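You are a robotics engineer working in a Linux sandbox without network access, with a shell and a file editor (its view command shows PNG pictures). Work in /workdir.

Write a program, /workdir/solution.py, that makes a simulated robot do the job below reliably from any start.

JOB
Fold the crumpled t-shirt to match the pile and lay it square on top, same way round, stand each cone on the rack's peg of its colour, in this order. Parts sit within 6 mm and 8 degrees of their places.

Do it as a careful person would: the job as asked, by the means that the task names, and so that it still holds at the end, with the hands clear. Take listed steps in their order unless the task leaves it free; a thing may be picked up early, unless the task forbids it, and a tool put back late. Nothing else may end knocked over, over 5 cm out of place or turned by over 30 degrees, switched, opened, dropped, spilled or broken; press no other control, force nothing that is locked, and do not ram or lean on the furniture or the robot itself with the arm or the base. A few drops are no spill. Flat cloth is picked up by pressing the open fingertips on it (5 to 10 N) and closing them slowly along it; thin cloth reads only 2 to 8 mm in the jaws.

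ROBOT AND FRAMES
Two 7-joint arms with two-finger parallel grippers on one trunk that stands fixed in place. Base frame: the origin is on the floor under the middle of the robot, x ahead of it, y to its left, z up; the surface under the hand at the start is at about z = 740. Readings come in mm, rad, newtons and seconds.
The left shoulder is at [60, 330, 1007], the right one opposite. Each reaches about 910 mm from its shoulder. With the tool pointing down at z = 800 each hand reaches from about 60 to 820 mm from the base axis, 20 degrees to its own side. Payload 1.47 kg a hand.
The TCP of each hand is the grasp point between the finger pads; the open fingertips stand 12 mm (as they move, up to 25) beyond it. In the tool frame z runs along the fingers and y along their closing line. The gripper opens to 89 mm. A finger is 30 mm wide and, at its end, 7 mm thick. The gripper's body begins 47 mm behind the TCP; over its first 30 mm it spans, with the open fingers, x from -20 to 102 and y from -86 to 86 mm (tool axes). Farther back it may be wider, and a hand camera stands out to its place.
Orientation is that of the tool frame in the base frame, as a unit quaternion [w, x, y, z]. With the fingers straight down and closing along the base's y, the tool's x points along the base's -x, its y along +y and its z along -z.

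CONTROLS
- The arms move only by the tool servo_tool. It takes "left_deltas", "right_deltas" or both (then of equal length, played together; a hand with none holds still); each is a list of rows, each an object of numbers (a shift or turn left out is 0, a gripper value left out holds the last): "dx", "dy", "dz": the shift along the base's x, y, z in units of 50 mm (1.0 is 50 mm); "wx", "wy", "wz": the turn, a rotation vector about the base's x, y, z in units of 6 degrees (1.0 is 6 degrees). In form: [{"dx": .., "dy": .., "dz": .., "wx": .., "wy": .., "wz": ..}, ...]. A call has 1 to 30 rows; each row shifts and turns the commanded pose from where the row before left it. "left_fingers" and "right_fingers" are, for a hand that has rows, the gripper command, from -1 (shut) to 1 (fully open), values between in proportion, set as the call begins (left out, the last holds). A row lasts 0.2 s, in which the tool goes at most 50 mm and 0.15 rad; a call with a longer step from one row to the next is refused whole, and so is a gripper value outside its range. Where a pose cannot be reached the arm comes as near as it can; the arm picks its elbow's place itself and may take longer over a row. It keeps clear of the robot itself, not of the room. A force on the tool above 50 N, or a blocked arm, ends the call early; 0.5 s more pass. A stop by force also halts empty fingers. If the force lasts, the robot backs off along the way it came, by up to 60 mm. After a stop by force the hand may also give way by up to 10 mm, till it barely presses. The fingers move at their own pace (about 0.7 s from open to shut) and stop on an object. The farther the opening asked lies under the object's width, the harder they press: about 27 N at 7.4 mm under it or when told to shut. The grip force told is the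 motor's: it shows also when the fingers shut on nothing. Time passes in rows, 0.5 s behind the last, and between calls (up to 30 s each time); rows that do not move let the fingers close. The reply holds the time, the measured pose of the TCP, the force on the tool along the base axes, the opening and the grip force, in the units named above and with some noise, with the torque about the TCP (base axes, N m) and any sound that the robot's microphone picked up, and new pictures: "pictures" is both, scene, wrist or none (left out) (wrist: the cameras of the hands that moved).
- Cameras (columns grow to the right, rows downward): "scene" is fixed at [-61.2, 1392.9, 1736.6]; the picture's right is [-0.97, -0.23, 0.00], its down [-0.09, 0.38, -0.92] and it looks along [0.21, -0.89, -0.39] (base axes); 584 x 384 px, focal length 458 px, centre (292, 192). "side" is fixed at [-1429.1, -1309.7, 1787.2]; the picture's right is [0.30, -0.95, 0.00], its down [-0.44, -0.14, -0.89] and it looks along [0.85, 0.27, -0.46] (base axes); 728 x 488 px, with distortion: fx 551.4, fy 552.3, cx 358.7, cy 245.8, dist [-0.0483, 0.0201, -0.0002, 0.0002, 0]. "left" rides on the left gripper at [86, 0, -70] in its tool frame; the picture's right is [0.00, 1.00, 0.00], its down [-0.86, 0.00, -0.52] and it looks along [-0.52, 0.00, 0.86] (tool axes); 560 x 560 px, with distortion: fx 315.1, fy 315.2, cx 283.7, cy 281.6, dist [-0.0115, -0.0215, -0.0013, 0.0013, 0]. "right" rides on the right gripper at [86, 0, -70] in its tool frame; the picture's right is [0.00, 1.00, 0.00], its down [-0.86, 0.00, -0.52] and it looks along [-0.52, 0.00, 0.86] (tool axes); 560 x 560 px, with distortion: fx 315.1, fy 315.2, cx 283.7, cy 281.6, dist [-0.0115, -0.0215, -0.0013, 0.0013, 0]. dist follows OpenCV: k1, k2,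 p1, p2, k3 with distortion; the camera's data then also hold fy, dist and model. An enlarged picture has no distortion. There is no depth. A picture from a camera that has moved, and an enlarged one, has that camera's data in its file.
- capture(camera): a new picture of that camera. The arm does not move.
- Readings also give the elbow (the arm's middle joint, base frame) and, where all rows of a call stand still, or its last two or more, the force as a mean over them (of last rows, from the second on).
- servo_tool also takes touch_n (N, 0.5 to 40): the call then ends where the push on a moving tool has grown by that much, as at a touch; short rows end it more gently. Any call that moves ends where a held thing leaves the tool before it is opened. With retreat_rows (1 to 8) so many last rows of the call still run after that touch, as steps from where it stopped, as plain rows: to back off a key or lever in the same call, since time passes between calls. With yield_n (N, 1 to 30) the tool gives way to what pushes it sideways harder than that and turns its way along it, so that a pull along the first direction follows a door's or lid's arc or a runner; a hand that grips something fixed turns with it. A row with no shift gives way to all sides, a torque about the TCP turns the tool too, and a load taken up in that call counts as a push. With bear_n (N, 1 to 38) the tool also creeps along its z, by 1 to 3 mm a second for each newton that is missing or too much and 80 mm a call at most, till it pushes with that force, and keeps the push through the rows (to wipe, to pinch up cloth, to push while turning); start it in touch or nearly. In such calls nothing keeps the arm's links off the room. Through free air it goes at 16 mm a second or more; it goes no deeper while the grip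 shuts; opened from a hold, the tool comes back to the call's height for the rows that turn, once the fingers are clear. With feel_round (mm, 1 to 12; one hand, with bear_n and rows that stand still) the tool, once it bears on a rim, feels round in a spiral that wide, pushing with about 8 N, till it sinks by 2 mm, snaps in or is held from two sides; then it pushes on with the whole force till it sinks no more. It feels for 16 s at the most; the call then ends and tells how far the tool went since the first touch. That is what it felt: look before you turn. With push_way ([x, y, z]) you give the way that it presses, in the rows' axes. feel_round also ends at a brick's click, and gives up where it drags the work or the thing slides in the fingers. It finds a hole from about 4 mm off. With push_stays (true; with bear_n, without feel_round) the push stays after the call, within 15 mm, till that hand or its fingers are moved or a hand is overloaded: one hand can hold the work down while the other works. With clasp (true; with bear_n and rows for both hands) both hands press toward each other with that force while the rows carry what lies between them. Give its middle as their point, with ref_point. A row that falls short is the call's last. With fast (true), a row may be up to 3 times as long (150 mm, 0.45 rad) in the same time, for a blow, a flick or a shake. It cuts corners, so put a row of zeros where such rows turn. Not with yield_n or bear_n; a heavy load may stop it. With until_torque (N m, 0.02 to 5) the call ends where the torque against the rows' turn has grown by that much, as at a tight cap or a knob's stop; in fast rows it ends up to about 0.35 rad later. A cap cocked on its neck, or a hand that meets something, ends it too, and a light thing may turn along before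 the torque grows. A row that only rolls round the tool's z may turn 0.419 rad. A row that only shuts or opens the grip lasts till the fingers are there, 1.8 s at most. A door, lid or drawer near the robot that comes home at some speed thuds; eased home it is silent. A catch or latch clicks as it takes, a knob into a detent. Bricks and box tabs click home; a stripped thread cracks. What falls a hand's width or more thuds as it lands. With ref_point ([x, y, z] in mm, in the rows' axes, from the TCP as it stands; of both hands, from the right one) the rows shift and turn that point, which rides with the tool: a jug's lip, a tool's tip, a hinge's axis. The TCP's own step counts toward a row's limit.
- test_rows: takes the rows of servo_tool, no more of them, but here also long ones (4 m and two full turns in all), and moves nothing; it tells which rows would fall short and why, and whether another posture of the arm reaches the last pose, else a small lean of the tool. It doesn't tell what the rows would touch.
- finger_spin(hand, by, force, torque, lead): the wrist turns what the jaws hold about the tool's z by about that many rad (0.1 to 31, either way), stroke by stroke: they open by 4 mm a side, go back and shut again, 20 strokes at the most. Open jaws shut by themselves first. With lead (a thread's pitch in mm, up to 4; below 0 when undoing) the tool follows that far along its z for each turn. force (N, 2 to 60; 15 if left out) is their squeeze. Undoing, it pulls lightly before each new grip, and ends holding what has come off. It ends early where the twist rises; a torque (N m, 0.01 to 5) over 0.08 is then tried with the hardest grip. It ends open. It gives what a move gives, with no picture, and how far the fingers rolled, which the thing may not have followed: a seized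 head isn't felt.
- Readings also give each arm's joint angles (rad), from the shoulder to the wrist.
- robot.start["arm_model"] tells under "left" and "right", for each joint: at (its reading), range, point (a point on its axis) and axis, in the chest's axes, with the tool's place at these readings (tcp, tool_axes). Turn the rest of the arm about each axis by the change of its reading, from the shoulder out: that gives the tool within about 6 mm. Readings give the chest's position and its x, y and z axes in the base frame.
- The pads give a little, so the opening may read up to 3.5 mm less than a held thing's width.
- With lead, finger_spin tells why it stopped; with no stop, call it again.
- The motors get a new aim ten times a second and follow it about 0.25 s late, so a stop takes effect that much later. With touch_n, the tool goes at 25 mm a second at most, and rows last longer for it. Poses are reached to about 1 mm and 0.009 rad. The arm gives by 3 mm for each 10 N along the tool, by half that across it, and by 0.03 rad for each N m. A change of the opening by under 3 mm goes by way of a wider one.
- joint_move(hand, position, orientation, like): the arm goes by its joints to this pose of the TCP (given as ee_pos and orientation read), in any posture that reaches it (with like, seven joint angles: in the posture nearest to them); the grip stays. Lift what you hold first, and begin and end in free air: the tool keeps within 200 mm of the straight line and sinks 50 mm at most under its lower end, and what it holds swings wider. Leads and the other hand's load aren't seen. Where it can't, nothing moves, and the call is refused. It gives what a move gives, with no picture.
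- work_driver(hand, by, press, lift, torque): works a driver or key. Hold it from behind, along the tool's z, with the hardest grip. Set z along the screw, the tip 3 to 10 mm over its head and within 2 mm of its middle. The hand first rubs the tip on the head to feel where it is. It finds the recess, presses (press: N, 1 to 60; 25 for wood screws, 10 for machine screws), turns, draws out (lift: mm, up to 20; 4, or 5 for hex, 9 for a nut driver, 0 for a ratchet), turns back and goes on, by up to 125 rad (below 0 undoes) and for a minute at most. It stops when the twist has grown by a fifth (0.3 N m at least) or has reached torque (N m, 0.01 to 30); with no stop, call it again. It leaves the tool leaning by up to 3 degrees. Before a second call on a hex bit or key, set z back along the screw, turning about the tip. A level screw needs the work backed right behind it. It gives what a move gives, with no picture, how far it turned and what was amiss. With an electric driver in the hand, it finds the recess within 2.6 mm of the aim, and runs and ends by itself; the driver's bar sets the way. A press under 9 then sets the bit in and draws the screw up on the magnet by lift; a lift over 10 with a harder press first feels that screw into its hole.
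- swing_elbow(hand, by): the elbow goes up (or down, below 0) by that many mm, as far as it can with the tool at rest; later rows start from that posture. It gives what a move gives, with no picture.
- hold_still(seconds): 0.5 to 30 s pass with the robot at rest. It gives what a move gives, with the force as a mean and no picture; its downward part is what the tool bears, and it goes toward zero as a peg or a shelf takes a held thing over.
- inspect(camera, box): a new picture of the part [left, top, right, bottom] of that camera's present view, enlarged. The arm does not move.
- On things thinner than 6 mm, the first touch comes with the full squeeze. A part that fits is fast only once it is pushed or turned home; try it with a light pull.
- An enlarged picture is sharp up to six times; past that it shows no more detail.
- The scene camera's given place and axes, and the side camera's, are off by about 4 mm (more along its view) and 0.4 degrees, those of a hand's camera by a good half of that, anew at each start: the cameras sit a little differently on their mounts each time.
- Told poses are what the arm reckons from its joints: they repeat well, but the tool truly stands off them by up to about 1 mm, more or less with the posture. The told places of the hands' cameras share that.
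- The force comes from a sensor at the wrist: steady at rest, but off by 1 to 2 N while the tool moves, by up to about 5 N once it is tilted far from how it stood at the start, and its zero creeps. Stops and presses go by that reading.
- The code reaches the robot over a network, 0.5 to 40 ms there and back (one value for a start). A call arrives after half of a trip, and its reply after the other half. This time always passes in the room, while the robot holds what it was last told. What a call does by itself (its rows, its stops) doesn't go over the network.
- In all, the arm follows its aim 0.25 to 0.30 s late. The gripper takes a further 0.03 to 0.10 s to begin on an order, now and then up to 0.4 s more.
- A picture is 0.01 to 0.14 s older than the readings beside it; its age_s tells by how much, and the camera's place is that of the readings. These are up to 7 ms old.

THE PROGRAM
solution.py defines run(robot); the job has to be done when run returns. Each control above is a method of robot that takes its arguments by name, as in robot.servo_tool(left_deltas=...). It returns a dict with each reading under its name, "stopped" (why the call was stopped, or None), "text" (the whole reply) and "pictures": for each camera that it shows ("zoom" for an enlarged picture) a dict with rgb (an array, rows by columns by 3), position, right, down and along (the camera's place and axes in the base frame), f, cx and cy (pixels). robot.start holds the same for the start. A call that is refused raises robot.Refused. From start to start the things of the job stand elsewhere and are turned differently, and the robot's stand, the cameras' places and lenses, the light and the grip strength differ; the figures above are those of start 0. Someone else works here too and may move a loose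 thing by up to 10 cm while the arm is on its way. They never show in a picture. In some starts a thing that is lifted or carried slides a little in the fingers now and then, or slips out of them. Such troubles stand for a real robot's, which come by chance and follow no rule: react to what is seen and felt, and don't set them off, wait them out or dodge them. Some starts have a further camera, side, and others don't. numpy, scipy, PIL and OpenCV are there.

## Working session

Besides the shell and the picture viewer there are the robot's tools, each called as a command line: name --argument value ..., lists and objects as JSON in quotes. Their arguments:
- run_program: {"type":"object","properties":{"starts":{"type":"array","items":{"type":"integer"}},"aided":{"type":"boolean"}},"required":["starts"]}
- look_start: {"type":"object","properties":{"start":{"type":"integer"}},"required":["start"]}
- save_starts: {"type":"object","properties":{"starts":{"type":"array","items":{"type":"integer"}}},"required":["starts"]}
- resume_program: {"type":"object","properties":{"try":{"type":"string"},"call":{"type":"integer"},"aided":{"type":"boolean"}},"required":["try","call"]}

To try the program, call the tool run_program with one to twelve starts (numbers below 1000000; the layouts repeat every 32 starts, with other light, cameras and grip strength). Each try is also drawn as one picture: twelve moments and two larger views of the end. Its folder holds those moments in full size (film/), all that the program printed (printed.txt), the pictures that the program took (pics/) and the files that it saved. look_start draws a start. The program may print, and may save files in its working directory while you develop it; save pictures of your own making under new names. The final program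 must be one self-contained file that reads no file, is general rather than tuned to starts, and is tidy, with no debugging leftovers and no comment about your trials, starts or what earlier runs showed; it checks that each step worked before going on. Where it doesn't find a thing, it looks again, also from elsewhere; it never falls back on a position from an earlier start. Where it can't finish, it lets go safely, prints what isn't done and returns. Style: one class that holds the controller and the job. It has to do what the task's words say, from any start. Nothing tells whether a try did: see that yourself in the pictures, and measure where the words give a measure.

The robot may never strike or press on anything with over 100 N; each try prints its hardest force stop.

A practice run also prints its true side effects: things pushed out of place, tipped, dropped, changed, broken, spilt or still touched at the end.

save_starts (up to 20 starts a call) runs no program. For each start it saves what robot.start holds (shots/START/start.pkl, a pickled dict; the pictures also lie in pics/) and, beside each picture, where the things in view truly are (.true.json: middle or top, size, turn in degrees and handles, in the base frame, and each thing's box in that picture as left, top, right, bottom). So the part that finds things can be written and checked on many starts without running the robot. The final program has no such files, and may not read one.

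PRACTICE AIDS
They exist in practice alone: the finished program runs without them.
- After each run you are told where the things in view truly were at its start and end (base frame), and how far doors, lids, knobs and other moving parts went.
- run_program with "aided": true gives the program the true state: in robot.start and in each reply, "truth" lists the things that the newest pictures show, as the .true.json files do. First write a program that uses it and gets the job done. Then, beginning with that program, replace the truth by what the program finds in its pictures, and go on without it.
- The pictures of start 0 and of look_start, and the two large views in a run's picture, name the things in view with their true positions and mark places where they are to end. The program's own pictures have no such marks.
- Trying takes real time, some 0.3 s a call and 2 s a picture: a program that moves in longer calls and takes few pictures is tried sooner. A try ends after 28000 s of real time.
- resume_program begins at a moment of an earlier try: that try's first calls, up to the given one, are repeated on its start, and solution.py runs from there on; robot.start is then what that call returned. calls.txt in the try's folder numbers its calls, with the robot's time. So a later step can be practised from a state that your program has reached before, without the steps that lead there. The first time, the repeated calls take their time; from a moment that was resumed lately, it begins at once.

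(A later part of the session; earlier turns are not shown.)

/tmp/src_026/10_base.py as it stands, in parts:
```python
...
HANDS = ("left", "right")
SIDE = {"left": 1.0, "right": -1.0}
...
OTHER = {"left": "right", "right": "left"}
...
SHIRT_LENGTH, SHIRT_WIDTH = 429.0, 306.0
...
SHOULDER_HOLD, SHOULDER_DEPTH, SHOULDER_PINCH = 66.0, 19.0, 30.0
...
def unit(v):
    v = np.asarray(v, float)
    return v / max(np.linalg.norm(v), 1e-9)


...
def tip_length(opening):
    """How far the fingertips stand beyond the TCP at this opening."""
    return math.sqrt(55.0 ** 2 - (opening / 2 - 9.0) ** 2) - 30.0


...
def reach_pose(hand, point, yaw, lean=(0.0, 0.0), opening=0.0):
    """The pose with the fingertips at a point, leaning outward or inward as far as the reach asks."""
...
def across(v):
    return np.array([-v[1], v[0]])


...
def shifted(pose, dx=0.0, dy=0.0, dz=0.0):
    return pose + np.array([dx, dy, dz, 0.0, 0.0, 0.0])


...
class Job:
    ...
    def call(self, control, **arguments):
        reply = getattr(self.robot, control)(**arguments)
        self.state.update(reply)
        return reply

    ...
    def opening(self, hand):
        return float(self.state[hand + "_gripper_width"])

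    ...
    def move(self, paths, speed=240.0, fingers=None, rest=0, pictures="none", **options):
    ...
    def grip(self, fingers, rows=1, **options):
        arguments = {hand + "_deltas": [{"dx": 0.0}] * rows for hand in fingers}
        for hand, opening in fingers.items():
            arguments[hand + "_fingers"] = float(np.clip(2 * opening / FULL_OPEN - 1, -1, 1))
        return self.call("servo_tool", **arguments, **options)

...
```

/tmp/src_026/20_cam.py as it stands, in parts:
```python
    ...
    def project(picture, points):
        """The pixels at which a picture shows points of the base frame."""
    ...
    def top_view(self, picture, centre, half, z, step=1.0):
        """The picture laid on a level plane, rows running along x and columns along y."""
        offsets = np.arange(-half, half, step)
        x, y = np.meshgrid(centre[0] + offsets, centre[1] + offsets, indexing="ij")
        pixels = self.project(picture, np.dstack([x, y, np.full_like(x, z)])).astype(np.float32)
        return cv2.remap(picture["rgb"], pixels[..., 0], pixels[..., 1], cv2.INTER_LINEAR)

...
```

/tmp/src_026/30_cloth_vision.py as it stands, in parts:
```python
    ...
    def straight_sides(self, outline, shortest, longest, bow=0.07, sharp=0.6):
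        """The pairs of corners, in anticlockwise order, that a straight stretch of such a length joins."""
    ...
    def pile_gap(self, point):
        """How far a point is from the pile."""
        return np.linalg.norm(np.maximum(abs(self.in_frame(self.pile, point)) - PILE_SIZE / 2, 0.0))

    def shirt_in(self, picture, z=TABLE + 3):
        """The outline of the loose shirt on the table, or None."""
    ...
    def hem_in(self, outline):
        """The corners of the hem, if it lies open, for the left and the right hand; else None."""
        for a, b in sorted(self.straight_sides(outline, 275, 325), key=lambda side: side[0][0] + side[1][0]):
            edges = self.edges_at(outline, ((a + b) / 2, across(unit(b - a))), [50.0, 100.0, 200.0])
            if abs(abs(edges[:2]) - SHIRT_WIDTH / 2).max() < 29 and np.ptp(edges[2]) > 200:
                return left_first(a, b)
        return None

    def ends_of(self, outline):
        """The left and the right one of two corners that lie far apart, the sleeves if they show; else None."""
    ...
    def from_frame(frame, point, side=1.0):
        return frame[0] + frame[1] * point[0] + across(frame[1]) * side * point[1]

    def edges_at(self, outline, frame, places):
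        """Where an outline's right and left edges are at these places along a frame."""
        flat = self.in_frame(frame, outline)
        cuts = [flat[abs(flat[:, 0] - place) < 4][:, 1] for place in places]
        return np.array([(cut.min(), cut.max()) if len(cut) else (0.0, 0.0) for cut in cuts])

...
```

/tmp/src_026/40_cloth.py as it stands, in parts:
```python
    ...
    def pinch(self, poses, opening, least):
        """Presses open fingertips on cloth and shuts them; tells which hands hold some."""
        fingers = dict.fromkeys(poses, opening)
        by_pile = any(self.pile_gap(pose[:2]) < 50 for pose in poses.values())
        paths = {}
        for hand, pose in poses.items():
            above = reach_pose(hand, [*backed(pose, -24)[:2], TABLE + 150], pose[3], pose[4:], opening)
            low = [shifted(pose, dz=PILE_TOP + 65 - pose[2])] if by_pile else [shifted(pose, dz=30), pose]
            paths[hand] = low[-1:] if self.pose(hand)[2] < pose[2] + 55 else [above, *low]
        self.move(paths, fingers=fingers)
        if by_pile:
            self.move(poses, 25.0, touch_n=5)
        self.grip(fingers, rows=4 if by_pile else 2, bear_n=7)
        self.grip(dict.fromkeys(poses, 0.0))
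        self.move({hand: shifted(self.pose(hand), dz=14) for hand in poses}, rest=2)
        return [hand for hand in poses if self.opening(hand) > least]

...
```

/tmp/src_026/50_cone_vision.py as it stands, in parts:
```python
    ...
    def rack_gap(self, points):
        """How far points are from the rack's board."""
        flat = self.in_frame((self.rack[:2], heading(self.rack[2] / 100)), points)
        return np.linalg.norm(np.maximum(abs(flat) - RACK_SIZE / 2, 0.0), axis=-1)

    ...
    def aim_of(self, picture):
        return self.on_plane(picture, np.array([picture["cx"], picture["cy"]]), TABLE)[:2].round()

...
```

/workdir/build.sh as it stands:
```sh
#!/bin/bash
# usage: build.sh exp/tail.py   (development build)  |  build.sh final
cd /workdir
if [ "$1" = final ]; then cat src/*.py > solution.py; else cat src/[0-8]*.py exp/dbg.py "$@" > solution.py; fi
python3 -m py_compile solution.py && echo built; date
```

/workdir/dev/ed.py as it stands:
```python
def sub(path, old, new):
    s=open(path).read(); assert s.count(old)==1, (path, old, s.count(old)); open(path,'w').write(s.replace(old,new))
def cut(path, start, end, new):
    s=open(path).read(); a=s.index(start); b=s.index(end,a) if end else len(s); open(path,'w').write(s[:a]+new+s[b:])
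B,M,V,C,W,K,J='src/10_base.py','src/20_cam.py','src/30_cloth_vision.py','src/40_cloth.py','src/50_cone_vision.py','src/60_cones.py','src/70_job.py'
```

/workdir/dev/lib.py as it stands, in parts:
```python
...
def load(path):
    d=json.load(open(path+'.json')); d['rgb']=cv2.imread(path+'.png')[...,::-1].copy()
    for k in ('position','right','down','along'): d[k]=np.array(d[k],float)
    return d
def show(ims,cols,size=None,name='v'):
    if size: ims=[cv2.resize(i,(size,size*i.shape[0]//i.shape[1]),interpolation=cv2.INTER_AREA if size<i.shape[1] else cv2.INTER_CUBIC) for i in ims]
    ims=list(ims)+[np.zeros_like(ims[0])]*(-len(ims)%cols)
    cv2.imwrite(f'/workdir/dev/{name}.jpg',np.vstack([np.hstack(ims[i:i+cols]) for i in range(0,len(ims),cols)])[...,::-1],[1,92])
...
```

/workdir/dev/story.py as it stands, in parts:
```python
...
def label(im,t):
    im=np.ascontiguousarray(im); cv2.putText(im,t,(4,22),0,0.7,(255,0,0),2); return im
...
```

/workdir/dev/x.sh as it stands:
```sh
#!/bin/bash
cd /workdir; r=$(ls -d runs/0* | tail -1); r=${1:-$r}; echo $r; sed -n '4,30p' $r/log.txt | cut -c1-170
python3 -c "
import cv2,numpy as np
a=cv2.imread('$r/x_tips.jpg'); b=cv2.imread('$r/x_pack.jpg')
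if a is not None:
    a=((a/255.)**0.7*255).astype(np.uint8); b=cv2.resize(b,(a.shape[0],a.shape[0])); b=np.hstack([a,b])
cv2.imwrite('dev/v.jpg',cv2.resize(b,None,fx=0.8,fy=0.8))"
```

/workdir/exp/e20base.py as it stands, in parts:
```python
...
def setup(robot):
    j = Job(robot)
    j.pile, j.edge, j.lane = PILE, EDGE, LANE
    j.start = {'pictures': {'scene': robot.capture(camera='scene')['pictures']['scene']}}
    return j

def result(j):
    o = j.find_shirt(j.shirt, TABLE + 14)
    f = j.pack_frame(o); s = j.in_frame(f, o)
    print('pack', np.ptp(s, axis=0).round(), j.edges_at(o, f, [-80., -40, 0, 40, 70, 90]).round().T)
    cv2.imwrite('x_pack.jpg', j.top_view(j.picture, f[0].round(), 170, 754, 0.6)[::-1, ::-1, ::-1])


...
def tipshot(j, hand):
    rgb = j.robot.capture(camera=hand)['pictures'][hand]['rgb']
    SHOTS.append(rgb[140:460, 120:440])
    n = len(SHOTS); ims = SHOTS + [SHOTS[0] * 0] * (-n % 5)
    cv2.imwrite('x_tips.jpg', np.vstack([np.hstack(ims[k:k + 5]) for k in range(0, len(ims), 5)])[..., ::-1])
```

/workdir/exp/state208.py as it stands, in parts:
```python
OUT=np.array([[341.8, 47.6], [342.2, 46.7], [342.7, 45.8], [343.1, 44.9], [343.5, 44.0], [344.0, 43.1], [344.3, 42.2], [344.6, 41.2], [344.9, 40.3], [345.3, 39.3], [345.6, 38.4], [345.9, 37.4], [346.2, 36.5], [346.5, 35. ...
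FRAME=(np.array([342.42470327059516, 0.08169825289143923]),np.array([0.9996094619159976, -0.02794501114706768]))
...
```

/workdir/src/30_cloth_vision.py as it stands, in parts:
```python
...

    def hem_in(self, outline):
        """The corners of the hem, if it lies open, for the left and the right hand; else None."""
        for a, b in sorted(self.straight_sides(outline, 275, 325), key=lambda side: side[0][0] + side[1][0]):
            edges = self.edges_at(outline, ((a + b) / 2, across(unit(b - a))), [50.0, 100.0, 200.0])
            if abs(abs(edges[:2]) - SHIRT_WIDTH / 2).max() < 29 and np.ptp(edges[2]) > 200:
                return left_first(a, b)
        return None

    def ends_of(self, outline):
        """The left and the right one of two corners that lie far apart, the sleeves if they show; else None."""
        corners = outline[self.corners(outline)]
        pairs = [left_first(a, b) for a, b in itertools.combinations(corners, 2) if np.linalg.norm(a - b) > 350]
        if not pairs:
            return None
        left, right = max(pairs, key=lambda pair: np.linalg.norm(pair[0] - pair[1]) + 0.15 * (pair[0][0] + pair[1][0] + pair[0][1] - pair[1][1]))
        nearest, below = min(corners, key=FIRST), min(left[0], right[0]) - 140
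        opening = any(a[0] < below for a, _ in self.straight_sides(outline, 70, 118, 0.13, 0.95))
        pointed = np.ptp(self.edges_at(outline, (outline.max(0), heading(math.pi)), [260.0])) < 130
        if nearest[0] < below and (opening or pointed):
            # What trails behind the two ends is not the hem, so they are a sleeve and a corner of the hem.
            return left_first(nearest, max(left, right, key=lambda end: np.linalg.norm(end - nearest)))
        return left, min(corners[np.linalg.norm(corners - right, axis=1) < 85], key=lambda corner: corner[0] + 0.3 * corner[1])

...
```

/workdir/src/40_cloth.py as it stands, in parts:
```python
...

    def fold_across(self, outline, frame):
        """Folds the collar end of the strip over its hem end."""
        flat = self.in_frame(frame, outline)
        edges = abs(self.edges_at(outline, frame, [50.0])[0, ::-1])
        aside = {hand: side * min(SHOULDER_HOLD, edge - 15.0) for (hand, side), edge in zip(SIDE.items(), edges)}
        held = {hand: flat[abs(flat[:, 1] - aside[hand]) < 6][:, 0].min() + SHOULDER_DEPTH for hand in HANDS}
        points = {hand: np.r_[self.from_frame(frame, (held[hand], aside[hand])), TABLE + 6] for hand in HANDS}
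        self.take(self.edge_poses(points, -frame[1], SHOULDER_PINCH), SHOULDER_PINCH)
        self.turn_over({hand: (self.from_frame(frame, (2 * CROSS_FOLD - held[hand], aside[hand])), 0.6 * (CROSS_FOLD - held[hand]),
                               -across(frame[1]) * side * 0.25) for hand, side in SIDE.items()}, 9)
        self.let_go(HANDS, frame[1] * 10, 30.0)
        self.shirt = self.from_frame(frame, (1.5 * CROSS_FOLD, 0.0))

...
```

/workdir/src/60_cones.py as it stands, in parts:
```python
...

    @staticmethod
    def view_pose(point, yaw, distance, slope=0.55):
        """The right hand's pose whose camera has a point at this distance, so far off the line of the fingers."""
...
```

View /workdir/dev/v.jpg

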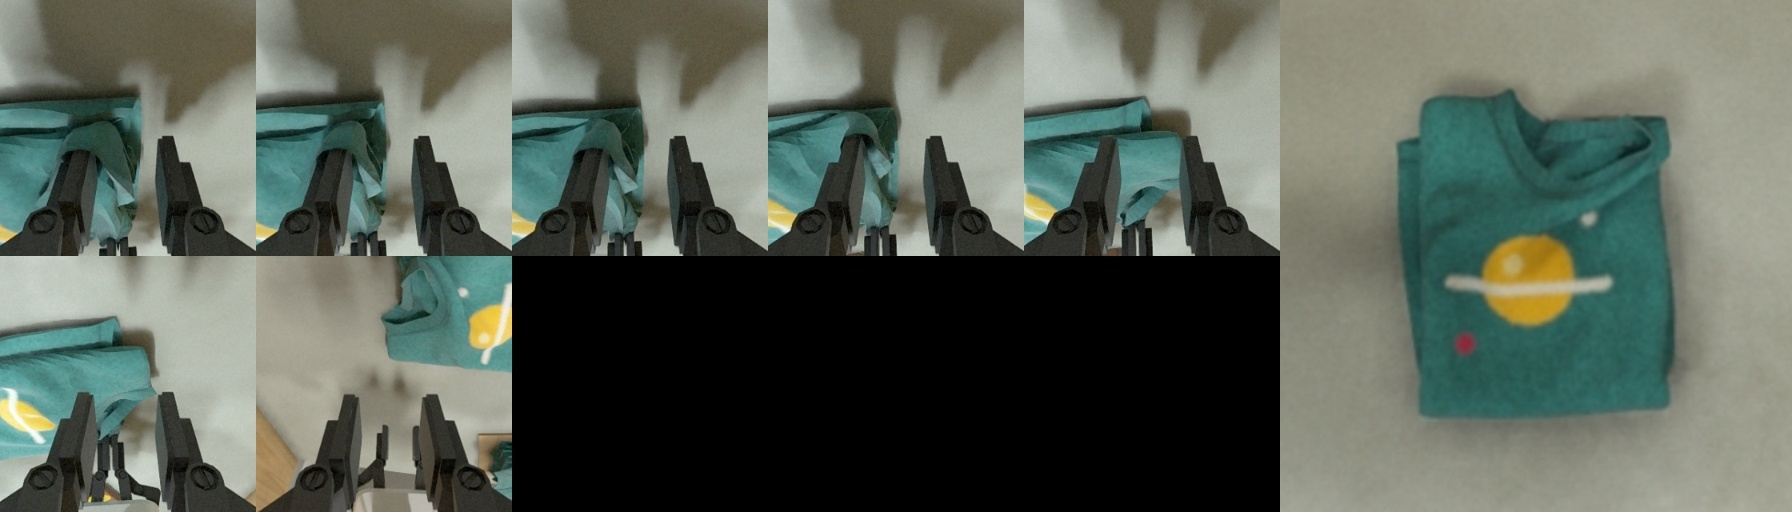

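```bash
cd /workdir; ls runs/027_start208/pics | tr '\n' ' '; cat > /tmp/t15.py <<'EOF'
__name__='x'
exec(open('dev/story.py').read())
np.set_printoptions(precision=0,suppress=True,linewidth=220)
fs=sorted(glob.glob('runs/027_start208/pics/*t.json'),key=lambda f:int(os.path.basename(f).split('_')[0]))
def strips(p,w):
    # tool axes from the camera's
    y=p['right']; x=-0.86*p['down']-0.52*p['along']; z=-0.52*p['down']+0.86*p['along']; x=unit(x); z=unit(z)
    tcp=p['position']-86*x+70*z
    zs=np.arange(-16,8.1,1.)+tip_length(w); ys=np.arange(-12,12.1,1.0)
    pts=tcp+x*15+ys[None,:,None]*y+zs[:,None,None]*z
    px=Job.project(p,pts).astype(np.float32)
    return cv2.remap(cv2.GaussianBlur(p['rgb'].astype(np.float32),(0,0),1.0),px[...,0],px[...,1],cv2.INTER_LINEAR)
ims=[]
for f in fs:
    n=int(os.path.basename(f).split('_')[0])
    if n<166 or n>182: continue
    p=load(f[:-5]); s=strips(p,3.0); print(f)
    r,g,b=cv2.split(s); c=(g+b)/2; t=100*(c-r)/(c+r+10)
    for sl in (slice(5,10),slice(15,20)): print('  t',t[:,sl].mean(1)); print('  v',c[:,sl].mean(1))
    ims.append(cv2.resize((255*(s/255)**0.5).astype(np.uint8),(400,400),interpolation=cv2.INTER_NEAREST))
show(ims,4)
EOF
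python3 /tmp/t15.py
```

```text
202_scene.json 202_scene.png 208_left.json 208_left.png 209_right.json 209_right.png 210_zoom.json 210_zoom.png 213_left.json 213_left.png 214_right.json 214_right.png 215_zoom.json 215_zoom.png 217_left.json 217_left.png 218_right.json 218_right.png 219_zoom.json 219_zoom.png 221_left.json 221_left.png 222_right.json 222_right.png 223_zoom.json 223_zoom.png 225_left.json 225_left.png 226_right.json 226_right.png 227_zoom.json 227_zoom.png 229_left.json 229_left.png 230_right.json 230_right.png 231_zoom.json 231_zoom.png 234_right.json 234_right.png Traceback (most recent call last):
  File "/tmp/t15.py", line 21, in <module>
    show(ims,4)
    ~~~~^^^^^^^
  File "<string>", line 11, in show
IndexError: list index out of range
```

View /workdir/dev/v.jpg

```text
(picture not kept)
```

```bash
cd /workdir; sed -i 's/if n<166 or n>182/if n<205 or n>215/' /tmp/t15.py; python3 /tmp/t15.py
```

```text
runs/027_start208/pics/208_left.json
  t [ 4.  4.  5.  5.  6.  6.  8.  9. 10. 10. 14. 19. 21. 23. 25. 26. 25. 25. 26. 26. 26. 27. 29. 29. 28.]
  v [13. 13. 14. 12. 10.  9.  9. 11. 13. 14. 20. 30. 37. 40. 39. 39. 40. 42. 43. 44. 45. 45. 44. 44. 45.]
  t [11. 14. 15. 15. 15. 15. 15. 16. 16. 15. 15. 16. 15. 17. 18. 17. 18. 20. 23. 28. 31. 31. 31. 31. 30.]
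  v [34. 42. 41. 41. 41. 41. 40. 40. 38. 36. 31. 26. 21. 19. 17. 16. 15. 17. 21. 22. 23. 24. 25. 26. 26.]
runs/027_start208/pics/209_right.json
  t [-2. -1.  0. -1. -0. -1. -0.  1.  2.  1.  3.  4.  5.  4.  2.  5. 12. 18. 21. 22. 23. 23. 24. 25. 26.]
  v [13. 14. 13. 12. 12. 12. 12. 11. 10.  9.  8.  7.  6.  6.  5.  6.  8. 12. 15. 16. 17. 18. 18. 19. 19.]
  t [ 2.  1.  1.  1.  1.  1.  2.  2.  3.  4.  4.  5.  5.  9. 11. 13. 16. 20. 22. 22. 22. 21. 20. 18. 15.]
  v [14. 13. 12. 10.  9.  9.  8.  9.  9.  9.  8.  8.  8.  9. 12. 15. 18. 20. 21. 23. 26. 29. 29. 28. 26.]
runs/027_start208/pics/213_left.json
  t [ 1.  1.  1.  2.  2.  1.  3.  6. 12. 21. 25. 26. 25. 25. 26. 25. 26. 26. 25. 24. 23. 22. 21. 20. 19.]
  v [11. 11. 11. 10.  9.  7.  6.  7. 11. 21. 31. 34. 34. 35. 36. 38. 39. 40. 41. 41. 41. 41. 42. 42. 42.]
  t [-1. -1. -1. -2. -2. -2. -2. -3. -2. -2. -3. -2. -2. -2. -2. -2. -2. -1.  2.  2.  3.  4.  4.  4.  3.]
  v [42. 55. 55. 54. 54. 54. 52. 52. 52. 51. 51. 52. 52. 51. 52. 52. 52. 55. 70. 83. 83. 81. 78. 75. 70.]
runs/027_start208/pics/214_right.json
  t [-5. -4. -4. -3. -2. -2. -1. -1. -1. -2. -1. -0. -1. -2. -2. -1.  2.  6.  8.  9. 10. 10. 10.  9.  9.]
  v [26. 26. 25. 23. 23. 22. 21. 21. 19. 17. 16. 16. 15. 13. 12. 12. 15. 18. 20. 22. 23. 23. 23. 23. 25.]
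  t [ 2.  1. -1. -1. -1. -0.  3.  3.  4.  4.  4.  6. 10. 12. 13. 16. 19. 21. 21. 21. 20. 19. 18. 19. 23.]
  v [14. 13. 12. 11.  9.  9.  9.  8.  7.  7.  7.  7.  9. 13. 18. 23. 28. 31. 36. 42. 48. 52. 51. 45. 37.]
```

View /workdir/dev/v.jpg

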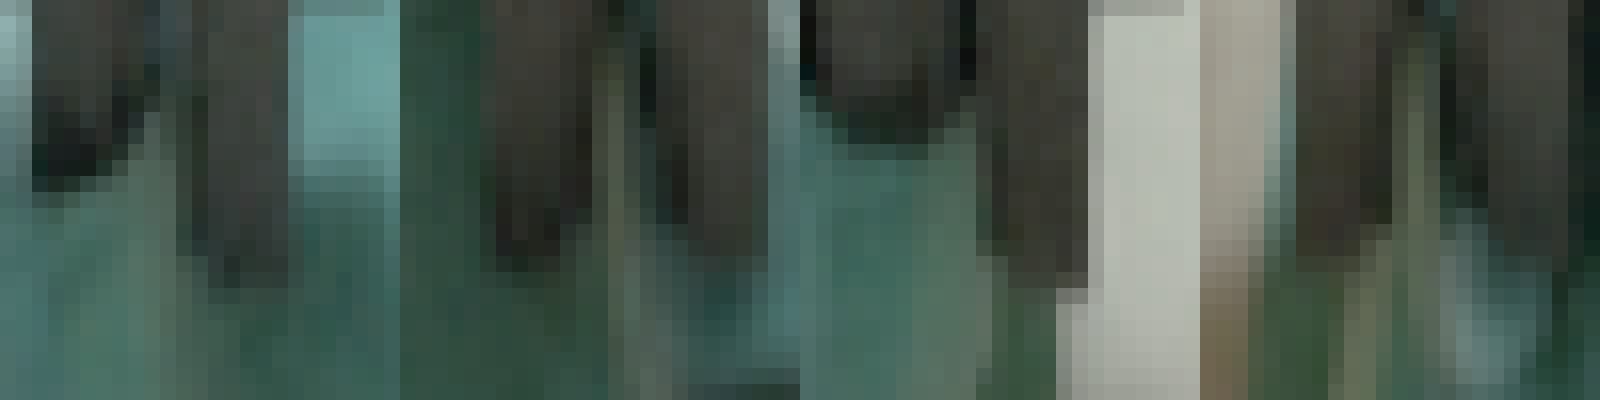

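```bash
cd /workdir; cat > /tmp/t16.py <<'EOF'
__name__='x'
exec(open('dev/story.py').read())
np.set_printoptions(precision=0,suppress=True,linewidth=220)
def strips(p,w,side):
    y=p['right']; x=unit(-0.86*p['down']-0.52*p['along']); z=unit(-0.52*p['down']+0.86*p['along'])
    tcp=p['position']-86*x+70*z
    zs=np.arange(-12,12.1,.5)+tip_length(w); ys=side*(w/2+np.arange(-8,16.1,.5))
    pts=tcp+x*15+ys[None,:,None]*y+zs[:,None,None]*z
    px=Job.project(p,pts).astype(np.float32)
    return cv2.remap(p['rgb'],px[...,0],px[...,1],cv2.INTER_LINEAR)
ims=[]
for run in sorted(glob.glob('runs/026_*')+glob.glob('runs/024_*')):
    for h in HANDS:
        p=load(run+'/pics/000_'+h)
        im=np.hstack([strips(p,88.8,s) for s in (1,-1)]).copy(); im=cv2.resize(im,None,fx=2,fy=2); im[48,::3]=(255,0,0); im[::3,32]=(255,0,0); im[::3,98+32]=(255,0,0); ims.append(im)
cv2.imwrite('dev/v.jpg',np.vstack([np.hstack(ims[k:k+8]) for k in range(0,48,8)])[...,::-1])
EOF
python3 /tmp/t16.py
```

```text
(no output)
```

View /workdir/dev/v.jpg

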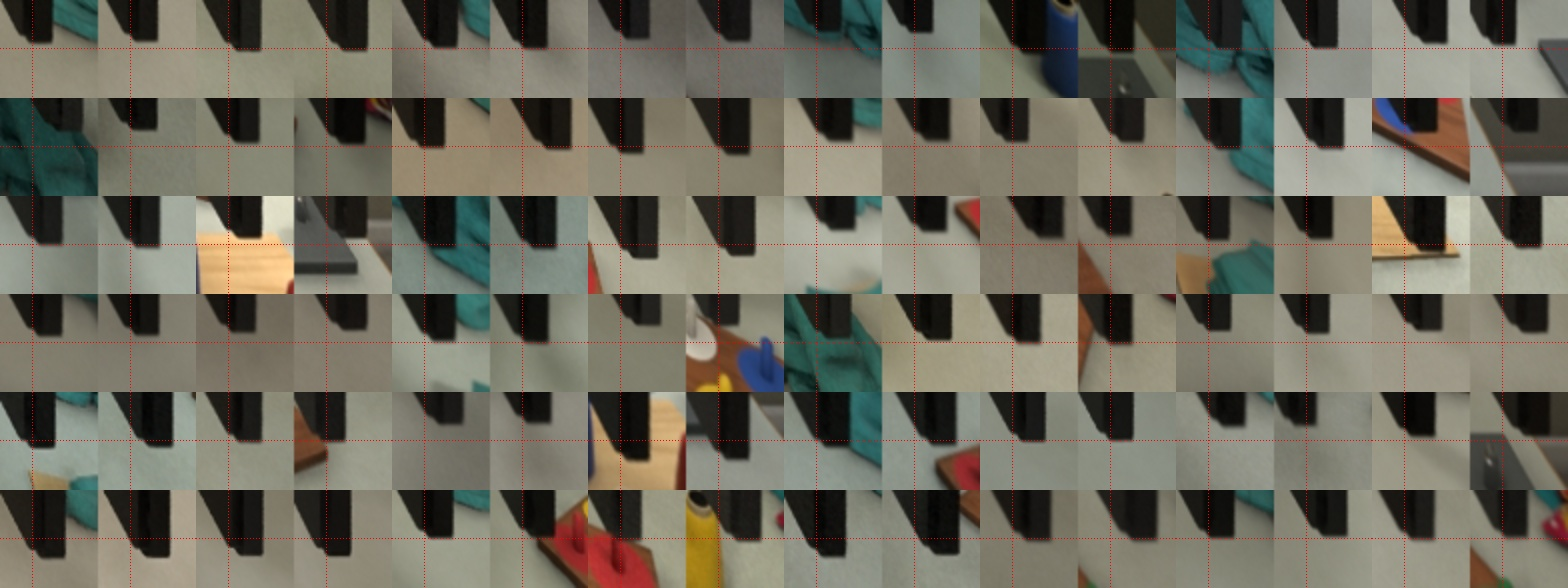

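```bash
cd /workdir; grep -n "rack_gap" src/*.py | head; grep -n "def rack_gap" -A4 src/*.py
python3 - <<'EOF'
exec(open('dev/ed.py').read())
# capped fingertip
sub(V,'''    @staticmethod
    def fit_shirt(''','''    def tip_hidden(self, hand):
        """How much more cloth hides of the shut hand's nearer fingertip than of its farther one."""
        picture, axes = self.call("capture", camera=hand)["pictures"][hand], self.axes(hand)
        green = cv2.GaussianBlur(picture["rgb"][..., 1].astype(np.float32), (0, 0), 1.0)
        lengths = []
        for side in np.sign(axes[0, 1]) * np.array([-1.0, 1.0]):
            finger = np.array([[15.0, side * (self.opening(hand) / 2 + 4.0), z] for z in range(-20, 7)])
            shade = ndimage.map_coordinates(green, self.project(picture, self.tip(hand) + finger @ axes.T).T[::-1], order=1)
            lengths.append(np.cumprod(shade < np.minimum.accumulate(shade) + 7).sum())
        return lengths[1] - lengths[0]

    @staticmethod
    def fit_shirt(''')
sub(C,'''        self.let_go(HANDS, frame[1] * 10, 30.0)
''','''        hidden = {hand: self.tip_hidden(hand) for hand in HANDS}
        hooked = [hand for hand in HANDS if hidden[hand] > max(4, hidden[OTHER[hand]] - (hand == "left"))]
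        for hand in hooked:
            self.unhook(hand, across(frame[1]) * SIDE[hand])
        self.let_go([hand for hand in HANDS if hand not in hooked], frame[1] * 10, SHOULDER_PINCH)
''')
cut(C,'''        hooked = [hand for hand in HANDS if hidden''','''        self.shirt = self.from_frame(frame, (1.5''','''        hands = sorted(HANDS, key=hidden.get)
        if hidden[hands[-1]] > 4:
            self.unhook(hands.pop(), frame[1])
        self.let_go(hands, frame[1] * 10, SHOULDER_PINCH)
''')
sub(C,'''    def fold_across(self''','''    def unhook(self, hand, way):
        """Draws a fingertip sideways out of cloth that has slipped over it, while the other hand holds the cloth back."""
        outward, tip, pose = across(way) * SIDE[hand], self.tip(hand), self.pose(hand)
        out, up = (reach_pose(hand, tip + [*(outward * aside + way * 6), z], pose[3], pose[4:], SHOULDER_PINCH)
                   for aside, z in ((58, 32), (66, 170)))
        self.grip({hand: SHOULDER_PINCH})
        self.move({hand: out, OTHER[hand]: shifted(self.pose(OTHER[hand]), *outward * 13)}, 70.0)
        self.move({hand: up}, 160.0)

    def fold_across(self''')
EOF
cat > exp/e22.py <<'EOF'

def run(robot):
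    j = setup(robot)
    th = Job.tip_hidden
    def hid(self, hand):
        r = th(self, hand); print('hidden', hand, r); return r
    Job.tip_hidden = hid
    old = Job.let_go
    def let_go(self, hands, *a):
        tipshot(self, 'right'); old(self, hands, *a); tipshot(self, 'right')
    Job.let_go = let_go
    j.fold_across(OUT, FRAME)
    result(j)
EOF
./build.sh exp/state208.py exp/e20base.py exp/e22.py
cat > /tmp/t17.py <<'EOF'
__name__='x'
exec(open('dev/story.py').read())
for n,h,w in ((208,'left',2.4),(209,'right',3.6),(213,'left',2.4),(214,'right',3.6)):
    p=load('runs/027_start208/pics/%d_%s'%(n,h))
    y=p['right']; x=unit(-0.857*p['down']-0.515*p['along']); z=unit(-0.515*p['down']+0.857*p['along']); A=np.array([x,y,z]).T
    j=Job.__new__(Job); j.axes=lambda h:A; j.opening=lambda h:w; j.tip=lambda h:p['position']-86*x+(70+tip_length(w))*z
    j.call=lambda *a,**k:{'pictures':{h:p}}
    print(n,h,j.tip_hidden(h))
EOF
cat dev/lib.py | head -20; python3 /tmp/t17.py
```

```text
src/50_cone_vision.py:52:    def rack_gap(self, points):
src/50_cone_vision.py:163:        fits = [self.fit_lying([picture], colour, *spot) for spot in spots if spot[0][0] > self.edge - 15 and (colour != "white" or self.rack_gap(spot[0]) > 0)]
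src/60_cones.py:211:        room = np.minimum(4.0 * ndimage.distance_transform_edt(free), self.rack_gap(spots) - 10)
src/50_cone_vision.py:52:    def rack_gap(self, points):
src/50_cone_vision.py-53-        """How far points are from the rack's board."""
src/50_cone_vision.py-54-        flat = self.in_frame((self.rack[:2], heading(self.rack[2] / 100)), points)
src/50_cone_vision.py-55-        return np.linalg.norm(np.maximum(abs(flat) - RACK_SIZE / 2, 0.0), axis=-1)
src/50_cone_vision.py-56-
built
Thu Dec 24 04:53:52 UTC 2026
import glob,pickle,json,cv2,numpy as np,math,sys
sys.path.insert(0,'/workdir/dev')
exec(compile(''.join(open(f).read() for f in sorted(glob.glob('/workdir/src/[0-8]*.py'))),'src','exec'))
J=Job.__new__(Job)
def load(path):
    d=json.load(open(path+'.json')); d['rgb']=cv2.imread(path+'.png')[...,::-1].copy()
    for k in ('position','right','down','along'): d[k]=np.array(d[k],float)
    return d
def show(ims,cols,size=None,name='v'):
    if size: ims=[cv2.resize(i,(size,size*i.shape[0]//i.shape[1]),interpolation=cv2.INTER_AREA if size<i.shape[1] else cv2.INTER_CUBIC) for i in ims]
    ims=list(ims)+[np.zeros_like(ims[0])]*(-len(ims)%cols)
    cv2.imwrite(f'/workdir/dev/{name}.jpg',np.vstack([np.hstack(ims[i:i+cols]) for i in range(0,len(ims),cols)])[...,::-1],[1,92])
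import re,os
def stages(run):
    """{stage name: picture}, pile, edge, logged values"""
    files=sorted(f[:-5] for f in glob.glob(run+'/pics/*.json') if not os.path.basename(f).startswith('000') and 'true' not in f)
    k=-1; out={}; info={}
    for l in open(run+'/log.txt'):
        if re.match(r'#\d+ ca0',l): k+=1
        elif l.startswith('== ') and not l.startswith('== TROUBLE'):
208 left 9
209 right 2
213 left 2
214 right 1
```

```bash
cd /workdir; python3 - <<'EOF'
exec(open('dev/ed.py').read())
cut(V,'''            finger = np.array([[15.0''','''        return lengths[1]''','''            finger = np.array([[[15.0, side * (self.opening(hand) / 2 + y), z] for y in range(2, 7)] for z in range(-20, 7)])
            pixels = self.project(picture, self.tip(hand) + finger @ axes.T).astype(np.float32)
            shade = cv2.remap(green, pixels[..., 0], pixels[..., 1], cv2.INTER_LINEAR).min(1)
            lengths.append(np.cumprod(shade < np.minimum.accumulate(shade) + 7).sum())
''')
EOF
python3 /tmp/t17.py; ./build.sh exp/state208.py exp/e20base.py exp/e22.py
```

```text
208 left -12
209 right -17
213 left -10
214 right -17
built
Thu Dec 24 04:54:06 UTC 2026
```

```bash
cd /workdir; sed -i 's/^            lengths.append(np.cumprod/            print(shade.round().astype(int))\n&/' src/30_cloth_vision.py; python3 /tmp/t17.py; sed -i '/print(shade/d' src/30_cloth_vision.py
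```

```text
[10  8  7  8 11 12 13 12  9  8  6  4  5  5  3  7 28 41 42 42 39 39 41 45
 48 49 48]
[12 11 11 13 20 19 18 18 19 18 18 17 17 16 16 16 15 13 13 11 11 12 17 22
 23 23 24]
208 left -12
[14 13 15 13 14 14 12 10  8  8  7  6  8  6  5  5  4  4  8  9 12 15 16 18
 21 24 27]
[ 8  7  8 14 14 14 14 14 13 13 12 12 11  9  9  8  6  5  5  4  5  9 15 18
 19 21 21]
209 right -17
[13 13 10 10 10 10 10 10  9  7  5  4  5 10 23 35 37 36 38 39 41 41 42 43
 43 43 44]
[ 8  9  7  9 17 16 16 14 14 15 14 13 13 14 13 12 12 11 11 11 11 13 22 34
 38 37 35]
213 left -10
[14 15 15 14 13 13 12 10  8  7  7  6  4  6  6  4  4  8 10 11 13 19 25 30
 36 39 36]
[10  9 12 19 19 17 17 17 17 16 14 14 13 12 11 12 12 10  9 10 14 19 22 23
 24 23 22]
214 right -17
```

```bash
cd /workdir; python3 - <<'EOF'
exec(open('dev/ed.py').read())
cut(V,'''        lengths = []
        for side in np.sign(axes''','''    @staticmethod
    def fit_shirt(''','''        finger = np.array([[[15.0, self.opening(hand) / 2 + y, z] for y in range(2, 7)] for z in range(-20, 7)])
        shades = []
        for side in np.sign(axes[0, 1]) * np.array([-1.0, 1.0]):
            pixels = self.project(picture, self.tip(hand) + finger * [1.0, side, 1.0] @ axes.T).astype(np.float32)
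            shades.append(cv2.remap(green, pixels[..., 0], pixels[..., 1], cv2.INTER_LINEAR).min(1))
        dark = 1.3 * np.median(np.array(shades)[:, :8]) + 2
        nearer, farther = (np.flatnonzero(shade < dark).max(initial=0) for shade in shades)
        return farther - nearer

''')
EOF
python3 /tmp/t17.py; ./build.sh exp/state208.py exp/e20base.py exp/e22.py
```

```text
208 left 7
209 right 1
213 left 8
214 right 0
built
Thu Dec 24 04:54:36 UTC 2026
```

resume_program --try "026_start208" --call 166

```text
start 208: the program ran to its end; ended at 343 s after 18 calls; force stops 0; side effects: none; picture: runs/029_start208/film.png
truly, at the start (base frame, mm): teal t-shirt middle [749.0, 454.0, 772.0], its own corners (two of the hem, then the upper outer ends) [[670.0, 459.0, 741.0], [743.0, 459.0, 741.0], [786.0, 350.0, 741.0], [704.0, 537.0, 741.0]], the middle of its top edge [829.0, 422.0, 745.0], 20% lying open; peg rack middle [673.0, -367.0, 768.0], turned -75.0 degrees; batch thread cone middle [347.0, -212.0, 782.0], turned 96.0 degrees; batch thread cone middle [436.0, -601.0, 782.0], turned -76.0 degrees; batch thread cone middle [503.0, -275.0, 782.0], turned -154.0 degrees; batch thread cone middle [412.0, -460.0, 788.0], turned 115.0 degrees; batch thread cone middle [324.0, -459.0, 782.0], turned 140.0 degrees; thread board middle [417.0, -425.0, 743.0], turned -90.0 degrees; folded teal t-shirt middle [464.0, 365.0, 798.0], turned -77.0 degrees; folded teal t-shirt middle [471.0, 363.0, 777.0], turned -76.0 degrees; folded teal t-shirt middle [469.0, 366.0, 756.0], turned -78.0 degrees; t-shirt board middle [469.0, 365.0, 743.0], turned -77.0 degrees
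truly, at the end (base frame, mm): teal t-shirt middle [681.0, -6.0, 755.0], its own corners (two of the hem, then the upper outer ends) [[767.0, 28.0, 753.0], [759.0, -89.0, 746.0], [683.0, 33.0, 756.0], [691.0, 28.0, 761.0]], the middle of its top edge [786.0, -8.0, 751.0], 26% lying open; peg rack middle [673.0, -367.0, 768.0], turned -75.0 degrees; batch thread cone middle [549.0, -515.0, 782.0], turned 96.0 degrees; batch thread cone middle [436.0, -601.0, 782.0], turned -76.0 degrees; batch thread cone middle [547.0, -423.0, 782.0], turned -154.0 degrees; batch thread cone middle [412.0, -460.0, 788.0], turned 115.0 degrees; batch thread cone middle [324.0, -459.0, 782.0], turned 140.0 degrees; folded teal t-shirt middle [464.0, 365.0, 798.0], turned -77.0 degrees; folded teal t-shirt middle [471.0, 363.0, 777.0], turned -76.0 degrees
hidden left 6
hidden right -6
pack [215. 191.] [[-85. -87. -90. -93. -97. -72.]
 [ 81.  89.  92.  93.  93.  85.]]
```

```bash
cd /workdir; dev/x.sh
```

```text
runs/029_start208
#4 se1 t326 | L 370,59,771 y268 l-0,-14 w2.4 F1,1,4 J1.4,0.2,-0.7 | R 372,-56,771 y-271 l0,14 w3.6 F0,1,6 J1.1,0.2,-0.3  
#5 se3 t327 | L 369,60,783 y268 l-1,-14 w2.4 F0,0,0 J1.4,0.2,-0.7 | R 370,-58,782 y-271 l0,14 w3.6 F0,1,-0 J1.1,0.1,-0.4  
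#6 se16 t332 | L 757,60,789 y268 l4,-16 w2.4 F-0,-1,0 J0.5,1.2,-0.6 | R 749,-81,786 y-271 l2,15 w3.6 F-0,1,2 J0.4,1.1,-0.4  
#7 ca0 t332  
#8 ca0 t332  
#9 se1 t333 | L 758,61,788 y268 l4,-16 w30.4 F0,0,1 J0.5,1.2,-0.5  
#10 se5 t335 | L 764,118,821 y268 l4,-16 w30.4 F-0,0,0 J0.5,1.1,-0.6 | R 750,-68,788 y-271 l2,15 w3.6 F0,0,1 J0.5,1.2,-0.4  
#11 se5 t337 | L 764,127,960 y268 l8,-17 w30.4 F0,1,0 J0.5,1.0,-0.6  
#12 se1 t338 | R 750,-68,788 y-271 l2,15 w29.5 F0,0,1 J0.4,1.2,-0.4  
#13 se7 t340 | R 759,-70,957 y-271 l10,18 w29.5 F0,0,1 J0.5,0.9,-0.4  
#14 se8 t343 | L 300,620,1100 y214 l-0,0 w30.4 F-0,0,0 J0.5,-0.7,-0.9 | R 583,-25,1190 y-180 l16,0 w88.3 F0,1,0 J0.8,0.4,-0.4  
#15 ca0 t343  
```

View /workdir/dev/v.jpg

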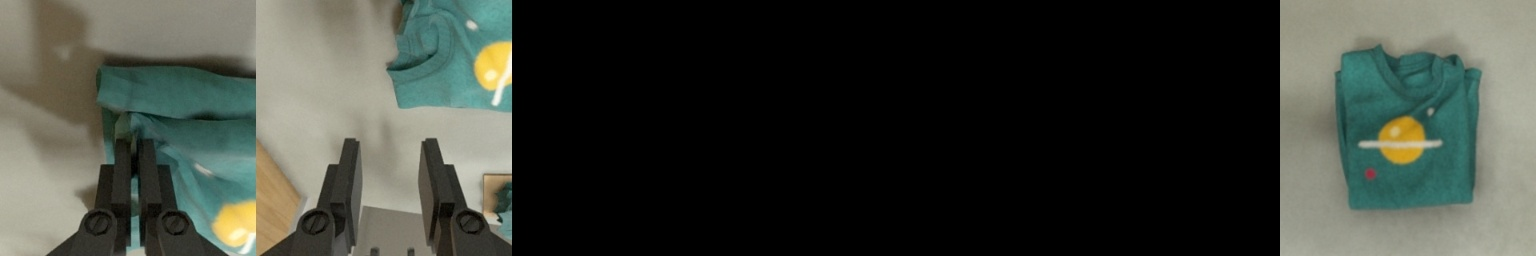

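```bash
cd /workdir; python3 - <<'EOF'
exec(open('dev/ed.py').read())
sub(C,'*outward * 13)','*outward * 10)')
sub(C,'if hidden[hands[-1]] > 4:','if hidden[hands[-1]] > 3:')
sub(C,'((58, 32), (66, 170))','((56, 32), (64, 170))')
# gentle pinch by the rack too
sub(C,'''        by_pile = any(self.pile_gap(pose[:2]) < 50 for pose in poses.values())''','''        wary = any(self.pile_gap(pose[:2]) < 50 or self.rack_gap(pose[:2]) < 45 for pose in poses.values())''')
s=open(C).read(); open(C,'w').write(s.replace('by_pile','wary'))
# hem
cut(V,'''    def hem_in(''','''    def ends_of(''','''    def hem_in(self, outline):
        """The corners of the hem in anticlockwise order, if it lies open; else None."""
        for a, b in sorted(self.straight_sides(outline, 275, 325), key=lambda side: side[0][0] + side[1][0]):
            edges = self.edges_at(outline, ((a + b) / 2, across(unit(b - a))), [50.0, 100.0, 200.0]) * [-1, 1]
            narrow, wide = sorted(edges[:2].T, key=min)
            if (narrow > [115, 85]).all() and wide.min() > SHIRT_WIDTH / 2 - 29 and edges[:2].max() < SHIRT_WIDTH / 2 + 29 and edges[2].sum() > 200:
                return a, b
        return None

''')
EOF
cat > /tmp/t18.py <<'EOF'
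__name__='x'
exec(open('dev/story.py').read())
np.set_printoptions(precision=0,suppress=True,linewidth=200)
def old(j,outline):
    for a, b in sorted(j.straight_sides(outline, 275, 325), key=lambda side: side[0][0] + side[1][0]):
        edges = j.edges_at(outline, ((a + b) / 2, across(unit(b - a))), [50.0, 100.0, 200.0])
        if abs(abs(edges[:2]) - SHIRT_WIDTH / 2).max() < 29 and np.ptp(edges[2]) > 200: return a,b
ims=[];side=[];cnt=0
for run in sorted(glob.glob('runs/026_*')+glob.glob('runs/024_*')+glob.glob('runs/023_*')):
    try: j,files=setup(run)
    except Exception as e: print(run,e); continue
    for f in sorted((f[:-5] for f in glob.glob(run+'/pics/*t.json') if 'true' not in f),key=lambda f:int(os.path.basename(f).split('_')[0]))[4:]:
        n=int(os.path.basename(f).split('_')[0]); p=load(f)
        if p['position'][2]<1200 or p['position'][1]<j.lane-150 or abs(j.aim_of(p)[1]-j.pile[0][1])<25: continue
        o=j.shirt_in(p)
        if o is None: continue
        a,b=old(j,o),j.hem_in(o); cnt+=a is not None
        new=(a is None)!=(b is None) or (a is not None and abs(np.array(a)-b).max()>1)
        sw=b is not None and abs(b[0][1]-b[1][1])<=130
        if new or sw:
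            c=np.array([j.edge+270,j.lane+60]).round(); im=j.top_view(p,c,380,743,2.0).copy()
            for q in (b or a): cv2.circle(im,tuple(((q-c+380)/2)[::-1].astype(int).tolist()),6,(255,0,0) if b else (0,0,255),2)
            (ims if new else side).append(label(im[::-1,::-1],'%s %d %d'%(run[-3:],n,abs((b or a)[0][1]-(b or a)[1][1]))))
print(cnt,len(ims),len(side)); show(ims,7,245); show(side[:28],7,245,'v2')
EOF
python3 /tmp/t18.py
```

```text
133 1 24
```

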